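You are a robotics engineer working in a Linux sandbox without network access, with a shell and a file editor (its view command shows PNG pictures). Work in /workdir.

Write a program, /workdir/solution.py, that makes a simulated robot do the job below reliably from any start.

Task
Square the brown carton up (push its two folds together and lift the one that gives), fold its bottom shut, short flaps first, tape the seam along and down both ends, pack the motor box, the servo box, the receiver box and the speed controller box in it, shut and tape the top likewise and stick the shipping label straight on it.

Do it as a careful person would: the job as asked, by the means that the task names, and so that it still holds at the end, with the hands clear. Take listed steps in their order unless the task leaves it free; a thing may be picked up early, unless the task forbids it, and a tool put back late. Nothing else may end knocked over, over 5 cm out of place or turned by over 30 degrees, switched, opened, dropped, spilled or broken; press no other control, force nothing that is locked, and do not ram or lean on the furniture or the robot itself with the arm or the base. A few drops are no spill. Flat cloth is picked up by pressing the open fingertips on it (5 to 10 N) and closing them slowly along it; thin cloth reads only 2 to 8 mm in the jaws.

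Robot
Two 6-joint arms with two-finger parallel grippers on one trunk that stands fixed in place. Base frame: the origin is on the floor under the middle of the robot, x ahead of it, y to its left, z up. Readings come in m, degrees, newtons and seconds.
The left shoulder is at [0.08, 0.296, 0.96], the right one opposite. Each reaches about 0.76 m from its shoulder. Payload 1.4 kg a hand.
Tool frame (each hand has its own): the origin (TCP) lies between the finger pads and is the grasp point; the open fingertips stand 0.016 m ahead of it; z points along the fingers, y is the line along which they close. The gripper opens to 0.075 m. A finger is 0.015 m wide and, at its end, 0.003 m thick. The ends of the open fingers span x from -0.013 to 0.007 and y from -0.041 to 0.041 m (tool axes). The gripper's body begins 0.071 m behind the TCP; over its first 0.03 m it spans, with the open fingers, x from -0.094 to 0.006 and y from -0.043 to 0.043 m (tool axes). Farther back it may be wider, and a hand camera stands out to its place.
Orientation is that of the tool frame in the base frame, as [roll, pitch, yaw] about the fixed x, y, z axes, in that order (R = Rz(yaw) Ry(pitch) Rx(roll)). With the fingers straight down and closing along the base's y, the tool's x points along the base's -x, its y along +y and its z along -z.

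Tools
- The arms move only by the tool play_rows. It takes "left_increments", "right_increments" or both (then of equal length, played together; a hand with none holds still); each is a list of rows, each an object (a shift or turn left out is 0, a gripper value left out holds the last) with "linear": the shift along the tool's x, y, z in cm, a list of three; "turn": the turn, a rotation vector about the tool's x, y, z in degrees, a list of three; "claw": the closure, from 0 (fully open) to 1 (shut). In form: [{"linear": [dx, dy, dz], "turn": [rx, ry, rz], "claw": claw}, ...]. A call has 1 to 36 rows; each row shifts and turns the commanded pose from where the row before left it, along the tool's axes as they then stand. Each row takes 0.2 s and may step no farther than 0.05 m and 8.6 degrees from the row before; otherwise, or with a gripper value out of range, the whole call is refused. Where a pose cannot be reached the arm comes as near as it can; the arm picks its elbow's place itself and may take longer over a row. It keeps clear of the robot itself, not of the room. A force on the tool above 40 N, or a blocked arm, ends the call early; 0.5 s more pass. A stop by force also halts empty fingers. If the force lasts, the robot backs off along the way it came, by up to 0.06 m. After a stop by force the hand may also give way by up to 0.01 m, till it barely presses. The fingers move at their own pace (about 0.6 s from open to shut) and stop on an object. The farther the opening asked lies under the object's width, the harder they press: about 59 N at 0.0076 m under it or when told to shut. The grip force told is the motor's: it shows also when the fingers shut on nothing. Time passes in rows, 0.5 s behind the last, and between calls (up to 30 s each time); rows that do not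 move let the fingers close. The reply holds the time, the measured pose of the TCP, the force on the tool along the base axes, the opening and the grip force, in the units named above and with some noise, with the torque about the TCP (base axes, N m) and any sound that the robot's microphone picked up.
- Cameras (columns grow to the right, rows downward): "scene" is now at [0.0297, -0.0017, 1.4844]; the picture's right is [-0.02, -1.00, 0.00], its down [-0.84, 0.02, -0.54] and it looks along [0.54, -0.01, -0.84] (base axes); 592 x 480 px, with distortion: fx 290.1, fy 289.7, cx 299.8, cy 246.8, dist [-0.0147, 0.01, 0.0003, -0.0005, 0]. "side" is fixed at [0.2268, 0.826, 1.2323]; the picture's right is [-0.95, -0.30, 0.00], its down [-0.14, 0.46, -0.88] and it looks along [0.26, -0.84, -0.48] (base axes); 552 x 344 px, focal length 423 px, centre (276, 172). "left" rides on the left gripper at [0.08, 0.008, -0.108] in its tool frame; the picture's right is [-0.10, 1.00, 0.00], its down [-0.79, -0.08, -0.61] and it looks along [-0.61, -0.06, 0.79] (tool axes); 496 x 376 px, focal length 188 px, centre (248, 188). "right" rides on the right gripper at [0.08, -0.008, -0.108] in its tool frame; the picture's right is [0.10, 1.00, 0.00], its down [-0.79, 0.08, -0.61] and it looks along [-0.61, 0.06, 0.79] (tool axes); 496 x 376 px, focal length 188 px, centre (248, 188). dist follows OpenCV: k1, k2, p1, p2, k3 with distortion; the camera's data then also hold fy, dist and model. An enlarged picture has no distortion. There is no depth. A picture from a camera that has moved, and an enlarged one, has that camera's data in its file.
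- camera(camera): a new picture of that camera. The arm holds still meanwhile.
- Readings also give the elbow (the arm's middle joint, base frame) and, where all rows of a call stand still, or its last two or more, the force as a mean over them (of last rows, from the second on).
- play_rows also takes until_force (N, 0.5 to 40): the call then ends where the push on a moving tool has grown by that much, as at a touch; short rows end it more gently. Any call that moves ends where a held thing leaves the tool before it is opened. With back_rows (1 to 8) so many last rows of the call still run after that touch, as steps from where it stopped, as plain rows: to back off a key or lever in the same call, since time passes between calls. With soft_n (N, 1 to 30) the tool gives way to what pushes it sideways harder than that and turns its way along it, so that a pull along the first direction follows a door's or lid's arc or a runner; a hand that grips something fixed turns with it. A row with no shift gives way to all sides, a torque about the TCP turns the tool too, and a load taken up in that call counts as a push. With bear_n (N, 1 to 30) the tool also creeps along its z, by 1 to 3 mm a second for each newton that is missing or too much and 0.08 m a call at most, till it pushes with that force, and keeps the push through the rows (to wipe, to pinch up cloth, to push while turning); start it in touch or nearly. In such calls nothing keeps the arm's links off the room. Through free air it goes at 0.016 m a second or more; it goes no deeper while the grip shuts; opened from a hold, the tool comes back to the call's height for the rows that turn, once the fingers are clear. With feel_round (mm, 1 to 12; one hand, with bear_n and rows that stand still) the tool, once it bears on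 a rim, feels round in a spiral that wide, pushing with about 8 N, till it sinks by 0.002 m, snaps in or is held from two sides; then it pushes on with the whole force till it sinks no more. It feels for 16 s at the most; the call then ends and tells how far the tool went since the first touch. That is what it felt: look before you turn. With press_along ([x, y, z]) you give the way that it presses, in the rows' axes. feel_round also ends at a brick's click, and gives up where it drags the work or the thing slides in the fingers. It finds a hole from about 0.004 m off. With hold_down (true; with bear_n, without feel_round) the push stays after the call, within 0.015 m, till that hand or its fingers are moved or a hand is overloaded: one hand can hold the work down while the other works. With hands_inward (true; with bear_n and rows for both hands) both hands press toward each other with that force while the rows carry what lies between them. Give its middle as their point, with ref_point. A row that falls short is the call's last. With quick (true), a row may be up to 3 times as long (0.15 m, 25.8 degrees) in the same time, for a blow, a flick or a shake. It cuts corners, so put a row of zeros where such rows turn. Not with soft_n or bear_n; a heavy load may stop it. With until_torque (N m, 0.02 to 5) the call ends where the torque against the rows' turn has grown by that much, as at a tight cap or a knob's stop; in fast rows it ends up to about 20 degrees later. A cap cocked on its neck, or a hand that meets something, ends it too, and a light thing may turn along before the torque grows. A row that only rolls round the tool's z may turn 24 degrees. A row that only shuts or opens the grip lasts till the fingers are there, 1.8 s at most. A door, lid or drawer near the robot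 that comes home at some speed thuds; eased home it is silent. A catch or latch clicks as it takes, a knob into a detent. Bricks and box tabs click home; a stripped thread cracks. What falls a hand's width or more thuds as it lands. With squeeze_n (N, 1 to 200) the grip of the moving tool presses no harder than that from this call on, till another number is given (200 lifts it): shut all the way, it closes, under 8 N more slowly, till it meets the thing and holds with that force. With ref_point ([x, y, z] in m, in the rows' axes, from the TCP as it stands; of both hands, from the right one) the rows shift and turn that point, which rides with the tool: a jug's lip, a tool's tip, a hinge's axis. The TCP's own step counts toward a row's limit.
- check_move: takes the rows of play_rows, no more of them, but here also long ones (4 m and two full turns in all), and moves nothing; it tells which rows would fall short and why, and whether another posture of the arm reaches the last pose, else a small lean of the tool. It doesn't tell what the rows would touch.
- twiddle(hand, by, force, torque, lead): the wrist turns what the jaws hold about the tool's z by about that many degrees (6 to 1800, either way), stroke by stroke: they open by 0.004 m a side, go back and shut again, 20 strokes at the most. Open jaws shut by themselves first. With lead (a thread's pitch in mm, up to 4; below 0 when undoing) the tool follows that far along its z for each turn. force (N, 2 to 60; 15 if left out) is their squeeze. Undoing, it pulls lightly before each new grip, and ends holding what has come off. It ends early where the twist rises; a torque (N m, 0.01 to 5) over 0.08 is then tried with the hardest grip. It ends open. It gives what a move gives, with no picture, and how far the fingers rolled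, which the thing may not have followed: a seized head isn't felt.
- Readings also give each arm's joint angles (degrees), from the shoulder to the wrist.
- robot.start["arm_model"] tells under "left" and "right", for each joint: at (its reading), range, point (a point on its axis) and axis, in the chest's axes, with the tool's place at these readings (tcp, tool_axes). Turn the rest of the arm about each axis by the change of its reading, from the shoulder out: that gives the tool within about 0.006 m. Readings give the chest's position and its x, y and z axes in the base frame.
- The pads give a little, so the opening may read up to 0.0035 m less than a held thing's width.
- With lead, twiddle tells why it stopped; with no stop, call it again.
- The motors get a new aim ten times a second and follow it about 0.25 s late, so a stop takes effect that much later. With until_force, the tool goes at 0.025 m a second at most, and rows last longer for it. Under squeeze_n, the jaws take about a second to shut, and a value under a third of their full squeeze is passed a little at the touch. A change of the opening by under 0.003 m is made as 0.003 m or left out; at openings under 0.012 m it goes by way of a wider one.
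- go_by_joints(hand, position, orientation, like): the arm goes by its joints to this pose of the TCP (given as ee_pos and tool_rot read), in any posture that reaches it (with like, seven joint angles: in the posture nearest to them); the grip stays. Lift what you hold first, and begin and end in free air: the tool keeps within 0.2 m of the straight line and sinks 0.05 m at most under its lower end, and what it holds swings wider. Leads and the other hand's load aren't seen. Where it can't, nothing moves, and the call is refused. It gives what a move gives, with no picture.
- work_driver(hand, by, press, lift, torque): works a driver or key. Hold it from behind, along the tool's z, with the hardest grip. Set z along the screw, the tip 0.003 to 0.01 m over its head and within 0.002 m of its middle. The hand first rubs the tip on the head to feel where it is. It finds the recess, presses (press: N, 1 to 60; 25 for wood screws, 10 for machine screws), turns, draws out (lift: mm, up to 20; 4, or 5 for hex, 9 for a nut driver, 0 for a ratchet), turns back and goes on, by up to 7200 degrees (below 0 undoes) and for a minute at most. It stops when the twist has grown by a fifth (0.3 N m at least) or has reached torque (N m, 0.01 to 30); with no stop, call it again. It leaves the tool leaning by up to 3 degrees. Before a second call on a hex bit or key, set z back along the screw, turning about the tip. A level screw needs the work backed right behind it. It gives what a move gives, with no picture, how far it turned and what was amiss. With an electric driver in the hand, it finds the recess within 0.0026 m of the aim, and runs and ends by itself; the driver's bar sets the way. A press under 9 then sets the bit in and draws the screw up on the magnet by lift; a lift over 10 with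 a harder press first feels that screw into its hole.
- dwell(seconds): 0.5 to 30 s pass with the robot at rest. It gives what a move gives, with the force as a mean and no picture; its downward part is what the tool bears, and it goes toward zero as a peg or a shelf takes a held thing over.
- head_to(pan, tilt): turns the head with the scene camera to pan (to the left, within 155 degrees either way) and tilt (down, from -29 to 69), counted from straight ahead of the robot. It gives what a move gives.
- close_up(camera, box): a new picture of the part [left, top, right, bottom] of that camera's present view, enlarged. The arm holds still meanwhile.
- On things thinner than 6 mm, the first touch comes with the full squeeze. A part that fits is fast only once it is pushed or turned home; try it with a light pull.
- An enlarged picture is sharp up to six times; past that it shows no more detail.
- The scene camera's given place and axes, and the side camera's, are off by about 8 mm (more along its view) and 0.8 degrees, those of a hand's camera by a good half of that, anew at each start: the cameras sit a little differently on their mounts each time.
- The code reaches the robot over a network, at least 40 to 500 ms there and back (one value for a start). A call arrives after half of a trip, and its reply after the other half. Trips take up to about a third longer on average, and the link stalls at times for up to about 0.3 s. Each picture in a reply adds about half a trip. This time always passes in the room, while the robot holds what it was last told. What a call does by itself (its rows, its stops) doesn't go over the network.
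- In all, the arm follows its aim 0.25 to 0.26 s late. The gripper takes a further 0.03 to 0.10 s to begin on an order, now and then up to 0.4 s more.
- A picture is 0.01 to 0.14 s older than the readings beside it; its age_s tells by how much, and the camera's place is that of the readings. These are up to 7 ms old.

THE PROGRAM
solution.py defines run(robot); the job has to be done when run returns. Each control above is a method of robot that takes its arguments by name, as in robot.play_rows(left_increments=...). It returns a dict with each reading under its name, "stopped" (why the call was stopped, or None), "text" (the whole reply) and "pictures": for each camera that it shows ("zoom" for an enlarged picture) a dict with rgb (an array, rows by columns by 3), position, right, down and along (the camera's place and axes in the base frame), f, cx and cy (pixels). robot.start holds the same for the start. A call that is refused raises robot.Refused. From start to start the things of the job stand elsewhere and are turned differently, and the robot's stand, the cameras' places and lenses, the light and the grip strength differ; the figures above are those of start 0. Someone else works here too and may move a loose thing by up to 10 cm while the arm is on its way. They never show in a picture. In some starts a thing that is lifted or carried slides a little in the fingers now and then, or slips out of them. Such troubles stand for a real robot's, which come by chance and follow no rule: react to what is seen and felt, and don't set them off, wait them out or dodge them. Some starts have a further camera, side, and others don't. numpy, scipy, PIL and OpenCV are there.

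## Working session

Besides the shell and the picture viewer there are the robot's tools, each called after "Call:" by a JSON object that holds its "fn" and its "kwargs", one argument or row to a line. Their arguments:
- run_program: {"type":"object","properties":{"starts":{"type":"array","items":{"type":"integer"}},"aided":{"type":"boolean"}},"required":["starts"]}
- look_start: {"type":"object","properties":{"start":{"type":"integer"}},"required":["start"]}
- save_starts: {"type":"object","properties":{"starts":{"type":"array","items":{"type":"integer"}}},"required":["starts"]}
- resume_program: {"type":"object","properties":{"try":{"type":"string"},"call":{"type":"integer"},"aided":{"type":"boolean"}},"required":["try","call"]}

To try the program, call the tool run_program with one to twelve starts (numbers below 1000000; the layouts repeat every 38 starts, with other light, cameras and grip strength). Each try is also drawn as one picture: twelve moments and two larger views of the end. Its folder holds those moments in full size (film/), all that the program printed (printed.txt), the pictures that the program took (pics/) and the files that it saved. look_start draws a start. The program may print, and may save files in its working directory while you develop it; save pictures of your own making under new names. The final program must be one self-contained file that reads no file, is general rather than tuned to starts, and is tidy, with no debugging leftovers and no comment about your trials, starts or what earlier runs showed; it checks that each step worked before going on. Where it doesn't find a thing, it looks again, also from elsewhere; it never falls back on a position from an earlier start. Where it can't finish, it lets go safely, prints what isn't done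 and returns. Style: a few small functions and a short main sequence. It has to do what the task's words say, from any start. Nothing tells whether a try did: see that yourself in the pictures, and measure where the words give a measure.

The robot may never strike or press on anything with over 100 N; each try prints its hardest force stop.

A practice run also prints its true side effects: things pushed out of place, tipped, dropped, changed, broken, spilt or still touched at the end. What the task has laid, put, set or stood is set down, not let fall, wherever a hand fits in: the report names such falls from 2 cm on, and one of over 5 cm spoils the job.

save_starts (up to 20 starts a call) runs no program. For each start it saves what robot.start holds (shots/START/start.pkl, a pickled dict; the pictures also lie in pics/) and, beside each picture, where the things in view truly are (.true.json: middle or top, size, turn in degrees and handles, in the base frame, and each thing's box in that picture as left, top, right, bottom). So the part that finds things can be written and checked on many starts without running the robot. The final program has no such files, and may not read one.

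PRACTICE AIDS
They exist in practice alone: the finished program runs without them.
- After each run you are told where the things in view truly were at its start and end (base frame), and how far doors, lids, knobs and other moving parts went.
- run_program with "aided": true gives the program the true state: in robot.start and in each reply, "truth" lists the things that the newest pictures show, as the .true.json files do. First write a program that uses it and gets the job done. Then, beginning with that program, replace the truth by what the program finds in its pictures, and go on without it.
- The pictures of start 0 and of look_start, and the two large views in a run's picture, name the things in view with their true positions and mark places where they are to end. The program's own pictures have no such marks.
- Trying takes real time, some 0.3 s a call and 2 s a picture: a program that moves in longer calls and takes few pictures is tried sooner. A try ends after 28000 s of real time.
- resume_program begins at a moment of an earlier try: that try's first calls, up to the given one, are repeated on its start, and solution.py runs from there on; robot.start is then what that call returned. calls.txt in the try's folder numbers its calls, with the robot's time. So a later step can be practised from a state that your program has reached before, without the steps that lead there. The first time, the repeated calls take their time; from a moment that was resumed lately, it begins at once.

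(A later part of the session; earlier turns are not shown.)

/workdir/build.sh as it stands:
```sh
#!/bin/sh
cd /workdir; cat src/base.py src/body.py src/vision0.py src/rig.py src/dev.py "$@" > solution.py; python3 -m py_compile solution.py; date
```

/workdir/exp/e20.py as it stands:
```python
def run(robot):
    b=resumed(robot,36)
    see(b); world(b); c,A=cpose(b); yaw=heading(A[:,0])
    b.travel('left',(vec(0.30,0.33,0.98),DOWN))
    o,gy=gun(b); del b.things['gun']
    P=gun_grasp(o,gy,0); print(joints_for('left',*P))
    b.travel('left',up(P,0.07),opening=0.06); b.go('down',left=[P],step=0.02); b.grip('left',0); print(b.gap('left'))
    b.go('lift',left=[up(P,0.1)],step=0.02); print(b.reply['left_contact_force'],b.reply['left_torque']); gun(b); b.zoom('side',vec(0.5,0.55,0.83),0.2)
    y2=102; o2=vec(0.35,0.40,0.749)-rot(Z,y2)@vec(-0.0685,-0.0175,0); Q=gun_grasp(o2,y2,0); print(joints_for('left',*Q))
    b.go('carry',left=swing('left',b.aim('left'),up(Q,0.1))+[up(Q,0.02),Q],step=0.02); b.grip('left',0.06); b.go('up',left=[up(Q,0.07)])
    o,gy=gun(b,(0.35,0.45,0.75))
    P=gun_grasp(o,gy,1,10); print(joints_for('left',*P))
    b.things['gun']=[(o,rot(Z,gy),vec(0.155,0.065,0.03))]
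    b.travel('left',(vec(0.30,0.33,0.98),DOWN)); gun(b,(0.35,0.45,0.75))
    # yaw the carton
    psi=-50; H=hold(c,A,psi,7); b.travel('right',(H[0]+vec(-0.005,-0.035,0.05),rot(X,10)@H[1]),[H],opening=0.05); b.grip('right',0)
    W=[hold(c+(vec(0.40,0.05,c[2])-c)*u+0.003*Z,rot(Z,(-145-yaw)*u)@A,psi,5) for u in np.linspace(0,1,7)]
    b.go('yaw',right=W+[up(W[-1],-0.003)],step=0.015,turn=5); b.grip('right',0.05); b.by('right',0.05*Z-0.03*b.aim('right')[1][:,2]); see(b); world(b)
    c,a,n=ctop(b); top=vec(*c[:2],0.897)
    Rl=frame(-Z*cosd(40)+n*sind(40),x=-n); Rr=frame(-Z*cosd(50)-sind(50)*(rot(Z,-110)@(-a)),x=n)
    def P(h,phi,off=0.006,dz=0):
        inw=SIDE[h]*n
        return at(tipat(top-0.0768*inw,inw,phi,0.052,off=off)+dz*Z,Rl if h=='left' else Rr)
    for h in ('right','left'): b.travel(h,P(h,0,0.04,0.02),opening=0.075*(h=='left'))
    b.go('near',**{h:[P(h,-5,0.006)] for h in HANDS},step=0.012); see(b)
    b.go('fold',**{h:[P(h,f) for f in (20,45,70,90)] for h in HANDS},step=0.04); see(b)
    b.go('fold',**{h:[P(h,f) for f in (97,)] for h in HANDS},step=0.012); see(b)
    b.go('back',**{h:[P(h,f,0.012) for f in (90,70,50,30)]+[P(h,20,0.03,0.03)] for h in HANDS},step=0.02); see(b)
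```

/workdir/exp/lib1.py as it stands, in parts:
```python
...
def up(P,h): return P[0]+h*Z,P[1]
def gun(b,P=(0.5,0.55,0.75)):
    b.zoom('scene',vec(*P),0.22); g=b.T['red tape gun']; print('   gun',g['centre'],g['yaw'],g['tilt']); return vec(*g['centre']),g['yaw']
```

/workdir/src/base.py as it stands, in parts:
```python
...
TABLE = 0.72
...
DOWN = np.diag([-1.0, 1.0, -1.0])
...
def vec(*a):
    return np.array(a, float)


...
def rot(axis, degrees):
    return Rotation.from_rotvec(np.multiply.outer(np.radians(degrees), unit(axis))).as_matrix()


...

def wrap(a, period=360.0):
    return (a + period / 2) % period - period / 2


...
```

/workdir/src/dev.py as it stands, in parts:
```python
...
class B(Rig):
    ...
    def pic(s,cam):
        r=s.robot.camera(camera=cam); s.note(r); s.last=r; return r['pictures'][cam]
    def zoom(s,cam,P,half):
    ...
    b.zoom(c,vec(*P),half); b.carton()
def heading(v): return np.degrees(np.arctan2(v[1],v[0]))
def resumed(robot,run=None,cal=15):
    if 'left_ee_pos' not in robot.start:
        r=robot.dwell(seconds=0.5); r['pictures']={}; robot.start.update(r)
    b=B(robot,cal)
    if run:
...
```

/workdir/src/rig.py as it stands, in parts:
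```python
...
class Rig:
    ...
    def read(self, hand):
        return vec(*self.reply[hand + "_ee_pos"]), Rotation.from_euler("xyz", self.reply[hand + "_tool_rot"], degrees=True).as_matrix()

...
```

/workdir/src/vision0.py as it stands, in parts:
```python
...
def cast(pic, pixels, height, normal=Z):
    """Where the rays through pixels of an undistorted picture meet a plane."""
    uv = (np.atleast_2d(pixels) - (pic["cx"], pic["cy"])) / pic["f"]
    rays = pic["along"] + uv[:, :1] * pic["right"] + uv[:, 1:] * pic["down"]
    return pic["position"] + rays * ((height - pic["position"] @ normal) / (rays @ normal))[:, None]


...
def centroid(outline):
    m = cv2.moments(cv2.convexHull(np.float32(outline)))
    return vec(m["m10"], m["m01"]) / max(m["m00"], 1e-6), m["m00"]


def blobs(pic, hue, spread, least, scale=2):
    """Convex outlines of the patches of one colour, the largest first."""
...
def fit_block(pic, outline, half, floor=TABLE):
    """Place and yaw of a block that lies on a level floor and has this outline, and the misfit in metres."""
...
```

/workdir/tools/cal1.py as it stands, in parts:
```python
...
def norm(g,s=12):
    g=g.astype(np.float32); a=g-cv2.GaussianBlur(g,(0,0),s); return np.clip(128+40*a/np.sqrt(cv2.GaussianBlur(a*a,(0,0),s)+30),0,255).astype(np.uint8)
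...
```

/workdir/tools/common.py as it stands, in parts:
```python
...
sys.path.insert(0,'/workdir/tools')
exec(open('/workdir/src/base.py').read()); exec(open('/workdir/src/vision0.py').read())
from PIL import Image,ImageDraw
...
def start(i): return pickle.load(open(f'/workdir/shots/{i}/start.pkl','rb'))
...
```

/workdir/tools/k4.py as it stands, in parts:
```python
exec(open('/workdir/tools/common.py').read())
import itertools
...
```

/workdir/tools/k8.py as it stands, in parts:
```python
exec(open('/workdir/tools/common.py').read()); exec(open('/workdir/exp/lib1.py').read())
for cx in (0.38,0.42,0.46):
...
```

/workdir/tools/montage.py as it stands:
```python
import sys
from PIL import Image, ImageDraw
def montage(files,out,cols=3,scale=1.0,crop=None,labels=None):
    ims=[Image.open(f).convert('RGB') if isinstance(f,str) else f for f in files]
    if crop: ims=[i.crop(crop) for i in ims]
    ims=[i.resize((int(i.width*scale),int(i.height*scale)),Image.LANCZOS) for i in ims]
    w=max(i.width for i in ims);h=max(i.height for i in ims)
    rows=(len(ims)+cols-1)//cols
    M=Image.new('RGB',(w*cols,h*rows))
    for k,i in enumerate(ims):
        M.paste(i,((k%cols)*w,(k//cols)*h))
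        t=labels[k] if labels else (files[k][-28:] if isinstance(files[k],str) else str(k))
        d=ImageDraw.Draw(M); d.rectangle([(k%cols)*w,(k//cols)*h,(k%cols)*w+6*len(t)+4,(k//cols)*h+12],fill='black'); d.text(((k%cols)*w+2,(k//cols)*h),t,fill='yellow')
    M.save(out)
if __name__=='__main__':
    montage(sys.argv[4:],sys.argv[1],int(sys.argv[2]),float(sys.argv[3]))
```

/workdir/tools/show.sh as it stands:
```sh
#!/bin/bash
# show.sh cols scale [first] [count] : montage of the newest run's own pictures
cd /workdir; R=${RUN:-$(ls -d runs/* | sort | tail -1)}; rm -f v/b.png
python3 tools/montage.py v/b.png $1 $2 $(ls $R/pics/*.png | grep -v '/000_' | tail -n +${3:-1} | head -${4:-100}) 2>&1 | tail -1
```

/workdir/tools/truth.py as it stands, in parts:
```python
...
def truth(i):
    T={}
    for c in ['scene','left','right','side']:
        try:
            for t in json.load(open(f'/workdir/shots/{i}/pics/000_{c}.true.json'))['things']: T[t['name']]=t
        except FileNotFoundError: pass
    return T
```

Call:
{"fn": "resume_program", "kwargs": {
  "try": "runs/036_start15",
  "call": 37,
  "aided": true
}}

```text
start 15: the program crashed; ended at 95 s after 4 calls; force stops 0; side effects: none; picture: runs/037_start15/film.png
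truly, at the start (base frame, m): brown carton middle [0.373, 0.127, 0.722], turned -94.0 degrees; motor box middle [0.569, -0.27, 0.739], turned -101.0 degrees; brown carton inside top [0.328, 0.13, 0.798], turned -94.0 degrees; servo box middle [0.447, -0.374, 0.735], turned 75.0 degrees; receiver box middle [0.429, -0.224, 0.732], turned 34.0 degrees; speed controller box middle [0.54, -0.132, 0.734], turned -75.0 degrees; shipping label middle [0.555, 0.377, 0.795], turned -91.0 degrees; brown carton left wall middle [0.375, 0.157, 0.728], turned to 2.0 degrees (shut 90.0, open 0.0); brown carton left bottom flap middle [0.29, 0.162, 0.728], turned to 0.0 degrees (shut 90.0, open 0.0); brown carton front bottom flap middle [0.284, 0.133, 0.722], turned to 0.0 degrees (shut 90.0, open 0.0); brown carton left top flap middle [0.46, 0.152, 0.728], turned to 0.0 degrees (shut 90.0, open 0.0); brown carton front top flap middle [0.462, 0.122, 0.722], turned to 0.0 degrees (shut 90.0, open 0.0); brown carton back wall middle [0.364, -0.022, 0.731], turned to 178.0 degrees (shut 90.0, open 0.0); brown carton back bottom flap middle [0.275, -0.017, 0.731], turned to 0.0 degrees (shut 90.0, open 0.0); brown carton back top flap middle [0.452, -0.028, 0.731], turned to 0.0 degrees (shut 90.0, open 0.0); brown carton right wall middle [0.362, -0.053, 0.724], turned to 2.0 degrees (shut 90.0, open 0.0)
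truly, at the end (base frame, m): brown carton middle [0.31, 0.065, 0.846], turned -86.0 degrees; motor box middle [0.569, -0.27, 0.739], turned -101.0 degrees; brown carton inside top [0.387, 0.071, 0.891], turned -86.0 degrees; servo box middle [0.447, -0.374, 0.735], turned 75.0 degrees; receiver box middle [0.429, -0.224, 0.732], turned 34.0 degrees; speed controller box middle [0.54, -0.132, 0.734], turned -75.0 degrees; shipping label middle [0.555, 0.377, 0.795], turned -91.0 degrees; brown carton right bottom flap middle [0.393, -0.005, 0.909], turned to 65.4 degrees (shut 90.0, open 0.0); brown carton front bottom flap middle [0.309, 0.065, 0.935], turned to -1.5 degrees (shut 90.0, open 0.0); brown carton right wall middle [0.394, -0.039, 0.846], turned to 87.4 degrees (shut 90.0, open 0.0); brown carton back bottom flap middle [0.468, 0.07, 0.935], turned to -7.0 degrees (shut 90.0, open 0.0); brown carton left bottom flap middle [0.38, 0.139, 0.908], turned to 67.0 degrees (shut 90.0, open 0.0); brown carton back wall middle [0.464, 0.069, 0.846], turned to 92.6 degrees (shut 90.0, open 0.0); brown carton left wall middle [0.379, 0.174, 0.846], turned to 87.4 degrees (shut 90.0, open 0.0); brown carton front top flap middle [0.31, 0.065, 0.758], turned to 0.6 degrees (shut 90.0, open 0.0); brown carton left top flap middle [0.379, 0.173, 0.762], turned to 1.2 degrees (shut 90.0, open 0.0)
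truly, parts that move: brown carton left wall turns from 90 (shut) to 0 (open) degrees: 2 at the start, 2 to 87.4 on the way, 87.4 at the end; brown carton left bottom flap turns from 90 (shut) to 0 (open) degrees: 0 at the start, 0 to 127 on the way, 67 at the end; brown carton front bottom flap turns from 90 (shut) to 0 (open) degrees: 0 at the start, -1.5 to 0.4 on the way, -1.5 at the end; brown carton left top flap turns from 90 (shut) to 0 (open) degrees: 0 at the start, 0 to 1.2 on the way, 1.2 at the end; brown carton front top flap turns from 90 (shut) to 0 (open) degrees: 0 at the start, 0 to 1.5 on the way, 0.6 at the end; brown carton back wall turns from 90 (shut) to 0 (open) degrees: 178 at the start, 92.6 to 178 on the way, 92.6 at the end; brown carton back bottom flap turns from 90 (shut) to 0 (open) degrees: 0 at the start, -20.1 to 0 on the way, -7 at the end; brown carton back top flap turns from 90 (shut) to 0 (open) degrees: 0 at the start, 0 to 0.1 on the way, -0 at the end
   carton ([0.31, 0.065, 0.846], -86.0, 90) {'back B': -7.0, 'left B': 67.0, 'left wall': 87.4, 'right B': 65.4, 'right wall': 87.4}
Traceback (most recent call last):
  File "solution.py", line 503, in run
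    o,gy=gun(b); del b.things['gun']
         ~~~^^^
  File "solution.py", line 498, in gun
    b.zoom('scene',vec(*P),0.22); g=b.T['red tape gun']; print('   gun',g['centre'],g['yaw'],g['tilt']); return vec(*g['centre']),g['yaw']
                                    ~~~^^^^^^^^^^^^^^^^
KeyError: 'red tape gun'
```

```bash
cd /workdir && tools/show.sh 4 0.7 4; head -24 runs/037*/printed.txt | cut -c1-200
```

```text
   carton ([0.31, 0.065, 0.846], -86.0, 90) {'back B': -7.0, 'left B': 67.0, 'left wall': 87.4, 'right B': 65.4, 'right wall': 87.4}
Traceback (most recent call last):
  File "solution.py", line 503, in run
    o,gy=gun(b); del b.things['gun']
         ~~~^^^
  File "solution.py", line 498, in gun
    b.zoom('scene',vec(*P),0.22); g=b.T['red tape gun']; print('   gun',g['centre'],g['yaw'],g['tilt']); return vec(*g['centre']),g['yaw']
                                    ~~~^^^^^^^^^^^^^^^^
KeyError: 'red tape gun'
```

View /workdir/v/b.png

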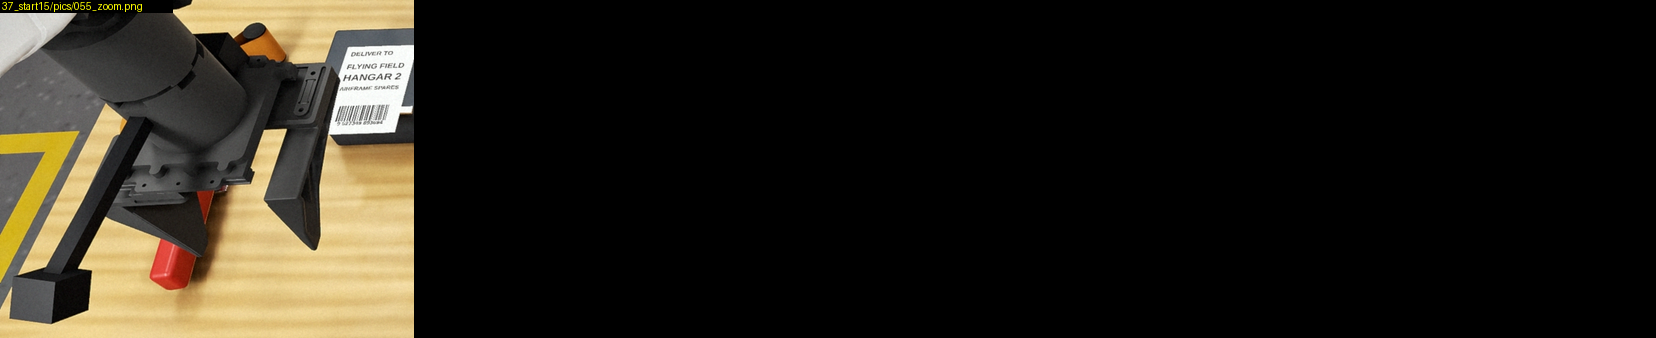

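```bash
cd /workdir && cat >> src/vision0.py <<'E'


def find_gun(pic, near=None):
    """The roller's place and the axes of the tape gun as it lies on its side, from its red hub and handle."""
    hubs, handles = [], []
    for outline in blobs(pic, 0, 13, 0.4):
        flat = cast(pic, outline, TABLE + 0.056)
        _, sides, _ = cv2.minAreaRect(np.float32(flat[:, :2]))
        if 0.052 < min(sides) and max(sides) < 0.075:
            hubs.append(vec(*centroid(flat[:, :2] * 1000)[0] / 1000, TABLE + 0.029))
        elif 0.1 < max(sides) < 0.16:
            handles.append(fit_block(pic, outline, (0.059, 0.0095, 0.016), TABLE + 0.013)[0])
    for hub in hubs:
        for handle in handles:
            if abs(np.linalg.norm(hub - handle) - 0.133) < 0.012:
                axes = rot(Z, heading(hub - handle) - 12.2)
                return (hub + handle) / 2 + axes @ vec(0.17, -0.047, 0), axes
E
python3 - <<'E'
s=open('/workdir/src/base.py').read()
s=s.replace("def wrap(","def heading(v):\n    return np.degrees(np.arctan2(v[1], v[0]))\n\n\ndef wrap(")
open('/workdir/src/base.py','w').write(s)
exec(open('/workdir/tools/common.py').read())
for i in (1,7,10,13,14,17,22,26,32):
    pic=start(i)['pictures']['scene']; g=find_gun(pic); t=truth(i)['red tape gun']
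    r=vec(*t['centre'])+rot(Z,t['yaw'])@vec(0.1415,-0.0505,0)
    print(i,g and ((g[0]-r)*1000).round(0),g and round(heading(g[1][:,0])-t['yaw'],1),[np.round(cv2.minAreaRect(np.float32(cast(pic,o,0.776)[:,:2]))[1],3).tolist() for o in blobs(pic,0,13,0.4)[:4]])
E
python3 - <<'E'
s=open('/workdir/exp/lib1.py').read()
s=s[:s.index('def gun(b')]+'''LPARK=(vec(0.16,0.66,0.97),rot(Z,60)@DOWN)
def gun(b,P=(0.5,0.55,0.75)):
    pic=b.zoom('scene',vec(*P),0.22); T={t['name']:t for t in b.last['truth']}; g=T.get('red tape gun'); v=find_gun(pic)
    if v: v=(v[0]-v[1]@vec(0.1415,-0.0505,0),heading(v[1][:,0]))
    print('   gun',g and (g['centre'],g['yaw'],g['tilt']),v); return (vec(*g['centre']),g['yaw']) if g else v
'''
open('/workdir/exp/lib1.py','w').write(s)
s=open('/workdir/exp/e20.py').read()
s=s.replace("(vec(0.30,0.33,0.98),DOWN)","LPARK").replace("    o,gy=gun(b,(0.35,0.45,0.75))\n","    o,gy=o2,y2\n")
open('/workdir/exp/e20.py','w').write(s)
E
./build.sh exp/lib1.py exp/e20.py
```

```text
1 None None [[1.163, 0.235], [0.143, 0.039], [0.072, 0.059], [0.066, 0.065]]
7 [-5. -7.  0.] -0.5 [[0.765, 0.154], [2.852, 0.204], [0.139, 0.037], [3.134, 0.369]]
10 None None [[0.779, 0.147], [0.136, 0.043], [0.049, 0.08], [0.065, 0.067]]
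13 None None [[0.677, 0.167], [1.769, 0.175], [0.137, 0.039], [0.07, 0.053]]
14 [-0. 19.  0.] 0.3 [[0.783, 0.169], [0.05, 0.081], [0.145, 0.039], [0.066, 0.069]]
17 None None [[0.05, 0.136], [0.145, 0.065], [0.075, 0.057], [0.069, 0.07]]
22 None None [[0.515, 0.11], [0.138, 0.042], [0.066, 0.067], [0.042, 0.071]]
26 None None [[1.837, 0.473], [0.077, 0.047], [0.137, 0.041], [0.063, 0.063]]
32 [ 4. 18.  0.] 0.7 [[5.968, 0.392], [2.739, 0.194], [0.138, 0.041], [0.063, 0.066]]
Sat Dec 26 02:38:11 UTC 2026
```

Call:
{"fn": "resume_program", "kwargs": {
  "try": "runs/036_start15",
  "call": 37,
  "aided": true
}}

```text
start 15: the program ran to its end; ended at 153 s after 32 calls; force stops 3, the hardest at 57 N; side effects: spares carton back bottom is still touched; spares carton front bottom is still touched; picture: runs/038_start15/film.png
truly, at the start (base frame, m): brown carton middle [0.373, 0.127, 0.722], turned -94.0 degrees; motor box middle [0.569, -0.27, 0.739], turned -101.0 degrees; brown carton inside top [0.328, 0.13, 0.798], turned -94.0 degrees; servo box middle [0.447, -0.374, 0.735], turned 75.0 degrees; receiver box middle [0.429, -0.224, 0.732], turned 34.0 degrees; speed controller box middle [0.54, -0.132, 0.734], turned -75.0 degrees; shipping label middle [0.555, 0.377, 0.795], turned -91.0 degrees; brown carton left wall middle [0.375, 0.157, 0.728], turned to 2.0 degrees (shut 90.0, open 0.0); brown carton left bottom flap middle [0.29, 0.162, 0.728], turned to 0.0 degrees (shut 90.0, open 0.0); brown carton front bottom flap middle [0.284, 0.133, 0.722], turned to 0.0 degrees (shut 90.0, open 0.0); brown carton left top flap middle [0.46, 0.152, 0.728], turned to 0.0 degrees (shut 90.0, open 0.0); brown carton front top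 flap middle [0.462, 0.122, 0.722], turned to 0.0 degrees (shut 90.0, open 0.0); brown carton back wall middle [0.364, -0.022, 0.731], turned to 178.0 degrees (shut 90.0, open 0.0); brown carton back bottom flap middle [0.275, -0.017, 0.731], turned to 0.0 degrees (shut 90.0, open 0.0); brown carton back top flap middle [0.452, -0.028, 0.731], turned to 0.0 degrees (shut 90.0, open 0.0); brown carton right wall middle [0.362, -0.053, 0.724], turned to 2.0 degrees (shut 90.0, open 0.0)
truly, at the end (base frame, m): brown carton middle [0.356, 0.108, 0.846], turned -143.0 degrees; motor box middle [0.569, -0.27, 0.739], turned -101.0 degrees; brown carton inside top [0.402, 0.046, 0.891], turned -143.0 degrees; servo box middle [0.447, -0.374, 0.735], turned 75.0 degrees; receiver box middle [0.429, -0.224, 0.732], turned 34.0 degrees; speed controller box middle [0.54, -0.132, 0.734], turned -75.0 degrees; shipping label middle [0.555, 0.377, 0.795], turned -91.0 degrees; brown carton back bottom flap middle [0.445, -0.012, 0.935], turned to 6.4 degrees (shut 90.0, open 0.0); brown carton front bottom flap middle [0.358, 0.105, 0.935], turned to 6.5 degrees (shut 90.0, open 0.0); brown carton back wall middle [0.447, -0.015, 0.846], turned to 90.1 degrees (shut 90.0, open 0.0); brown carton left bottom flap middle [0.459, 0.089, 0.908], turned to 66.9 degrees (shut 90.0, open 0.0); brown carton right bottom flap middle [0.344, 0.003, 0.909], turned to 65.4 degrees (shut 90.0, open 0.0); brown carton right wall middle [0.316, -0.018, 0.846], turned to 89.9 degrees (shut 90.0, open 0.0); brown carton front top flap middle [0.356, 0.108, 0.758], turned to -0.1 degrees (shut 90.0, open 0.0); brown carton left wall middle [0.487, 0.11, 0.846], turned to 89.9 degrees (shut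 90.0, open 0.0); brown carton back top flap middle [0.447, -0.014, 0.758], turned to 1.4 degrees (shut 90.0, open 0.0)
truly, parts that move: brown carton left wall turns from 90 (shut) to 0 (open) degrees: 2 at the start, 2 to 90 on the way, 89.9 at the end; brown carton left bottom flap turns from 90 (shut) to 0 (open) degrees: 0 at the start, 0 to 67 on the way, 66.9 at the end; brown carton front bottom flap turns from 90 (shut) to 0 (open) degrees: 0 at the start, -1.5 to 6.5 on the way, 6.5 at the end; brown carton left top flap turns from 90 (shut) to 0 (open) degrees: 0 at the start, 0 to 1.2 on the way, 1.2 at the end; brown carton front top flap turns from 90 (shut) to 0 (open) degrees: 0 at the start, -0.2 to 0.8 on the way, -0.1 at the end; brown carton back wall turns from 90 (shut) to 0 (open) degrees: 178 at the start, 90 to 178 on the way, 90.1 at the end; brown carton back bottom flap turns from 90 (shut) to 0 (open) degrees: 0 at the start, -7 to 6.4 on the way, 6.4 at the end; brown carton back top flap turns from 90 (shut) to 0 (open) degrees: 0 at the start, 0 to 1.4 on the way, 1.4 at the end
-0., 121.,  31.,  77., -20.]), array([-0.6,  0.1, -2.5])), ('right', array([ 0.463 , -0.0248,  0.9355]), array([ 27.,  28.,  85.,  46.,  53., -99.]), array([-5.1, -4.2, -0.4]))]
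fold l t=147.4 at [0.3431 0.1145 0.9219] err [-31.9  35.6   8.6] rot [6.3 6.3 1.5] F [-0.6, 0.1, -2.5] gap 0.0747 STOP
fold r t=147.4 at [ 0.463  -0.0248  0.9355] err [ 47.1 -39.9  24.2] rot [-7.1 -9.9 -5.4] F [-5.1, -4.2, -0.4] gap 0.0 STOP
   carton ([0.355, 0.109, 0.846], -143.0, 90) {'back B': 6.4, 'front B': 6.2, 'left B': 66.9, 'left wall': 90.0, 'right B': 65.4, 'right wall': 90.0}
    ['stopped in row 5 (left hand): the force on the tool passed its limit at 51 N (the readings are from after the stop); the commanded pose is now the measured one']
    STOP stopped in row 5 (left hand): the force on the tool passed its limit at 51 N (the readings are from after the stop); the commanded pose is now the measured one [('left', array([0.3382, 0.118 , 0.9161]), array([ 29.,  -0., 121.,  32.,  77., -20.]), array([-5.4,  5.8,  4.5])), ('right', array([ 0.4651, -0.022 ,  0.9336]), array([ 27.,  28.,  87.,  43.,  52., -98.]), array([-2.3, -5.6,  0.6]))]
fold l t=149.7 at [0.3382 0.118  0.9161] err [-37.   39.4   9.2] rot [7.  8.  1.7] F [-5.4, 5.8, 4.5] gap 0.0747 STOP
fold r t=149.7 at [ 0.4651 -0.022   0.9336] err [ 49.3 -37.4  28.7] rot [ -5.6 -10.3  -6.1] F [-2.3, -5.6, 0.6] gap 0.0 STOP
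   carton ([0.355, 0.109, 0.846], -143.0, 90) {'back B': 6.4, 'front B': 6.4, 'left B': 66.9, 'left wall': 89.9, 'right B': 65.4, 'right wall': 89.9}
    ['stopped in row 4 (left hand): the force on the tool passed its limit at 57 N (the readings are from after the stop); the commanded pose is now the measured one']
    STOP stopped in row 4 (left hand): the force on the tool passed its limit at 57 N (the readings are from after the stop); the commanded pose is now the measured one [('left', array([0.3332, 0.1197, 0.911 ]), array([ 29.,   1., 121.,  33.,  77., -20.]), array([-2.2,  4.9,  8.3])), ('right', array([ 0.4691, -0.0226,  0.9326]), array([ 27.,  28.,  87.,  41.,  54., -98.]), array([-2.1, -6. ,  2.1]))]
back l t=151.8 at [0.3332 0.1197 0.911 ] err [ -5.7 -10.2 -85.4] rot [8.3 9.6 1.7] F [-2.2, 4.9, 8.3] gap 0.0747 STOP
back r t=151.8 at [ 0.4691 -0.0226  0.9326] err [ 17.1  13.3 -61.8] rot [ -6.2 -11.9  -6.5] F [-2.1, -6.0, 2.1] gap 0.0 STOP
   carton ([0.356, 0.108, 0.846], -143.0, 90) {'back B': 6.4, 'front B': 6.4, 'left B': 66.9, 'left wall': 89.9, 'right B': 65.4, 'right wall': 89.9}
```

```bash
cd /workdir && tools/show.sh 4 0.7 4; head -24 runs/038*/printed.txt | cut -c1-200
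```

```text
   carton ([0.31, 0.065, 0.846], -86.0, 90) {'back B': -7.0, 'left B': 67.0, 'left wall': 87.4, 'right B': 65.4, 'right wall': 87.4}
   gun None (array([0.5257, 0.5768, 0.749 ]), np.float64(6.390469242236367))
[-30.0788  70.1573  48.3749  61.4678  90.     -23.6883]
down l t=103.9 at [0.4585 0.5531 0.7469] err [-1.   1.3  1.9] rot [-0.2  0.1 -0.1] F [-0.3, 0.3, 1.5] gap 0.0601 
0.0218
lift l t=107.3 at [0.4547 0.55   0.84  ] err [-4.8 -1.9 -5. ] rot [-0.9  1.4 -0.1] F [3.4, 0.8, -5.9] gap 0.0218 
[3.4, 0.8, -5.9] [-0.12, 0.38, 0.01]
   gun ([0.511, 0.572, 0.84], 7.0, 2) None
[-26.9898  31.9647 123.7604  24.2749  90.      75.0102]
carry l t=114.0 at [0.3514 0.4025 0.7444] err [ 1.4  2.5 -0.6] rot [ 0.4 -0.4 -0.1] F [0.9, 0.2, 2.1] gap 0.0218 
up l t=117.0 at [0.3499 0.4026 0.8128] err [-0.1  2.6 -2.2] rot [-0.1  0.4  0.1] F [0.9, -0.9, -2.7] gap 0.0598 
[ -5.4999  32.8607 125.9068  22.3761  99.9351 -83.4005]
   gun None (array([0.3162, 0.4664, 0.749 ]), np.float64(100.04438120462066))
yaw r t=130.7 at [ 0.4465 -0.0164  0.9517] err [-0.3  0.4 -0.6] rot [-0.5 -0.1  0.6] F [3.0, 0.2, -0.4] gap 0.0026 
 r t=133.6 at [ 0.4293 -0.0307  1.0198] err [ 0.4  0.7 -1.7] rot [-0.3 -0.2  0. ] F [-0.7, 0.1, -3.3] gap 0.0497 
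   carton ([0.355, 0.113, 0.846], -145.0, 90) {'back B': -5.0, 'left B': 66.9, 'left wall': 87.4, 'right B': 65.3, 'right wall': 87.4}
near l t=145.2 at [0.3395 0.1313 0.9594] err [0.7 1.4 0.8] rot [-0.2  0.2  0.1] F [0.6, 1.3, 0.2] gap 0.0747 
near r t=145.2 at [ 0.453  -0.0348  0.9577] err [0.9 1.1 1.1] rot [-0.1 -0.2  0.1] F [4.8, 0.9, 1.2] gap 0.0 
   carton ([0.355, 0.113, 0.846], -145.0, 90) {'back B': -5.0, 'left B': 66.9, 'left wall': 87.4, 'right B': 65.3, 'right wall': 87.4}
    ['stopped in row 4 (left hand): the force on the tool passed its limit at 55 N (the readings are from after the stop); the commanded pose is now the measured one']
    STOP stopped in row 4 (left hand): the force on the tool passed its limit at 55 N (the readings are from after the stop); the commanded pose is now the measured one [('left', array([0.3431, 0.1145
fold l t=147.4 at [0.3431 0.1145 0.9219] err [-31.9  35.6   8.6] rot [6.3 6.3 1.5] F [-0.6, 0.1, -2.5] gap 0.0747 STOP
fold r t=147.4 at [ 0.463  -0.0248  0.9355] err [ 47.1 -39.9  24.2] rot [-7.1 -9.9 -5.4] F [-5.1, -4.2, -0.4] gap 0.0 STOP
   carton ([0.355, 0.109, 0.846], -143.0, 90) {'back B': 6.4, 'front B': 6.2, 'left B': 66.9, 'left wall': 90.0, 'right B': 65.4, 'right wall': 90.0}
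```

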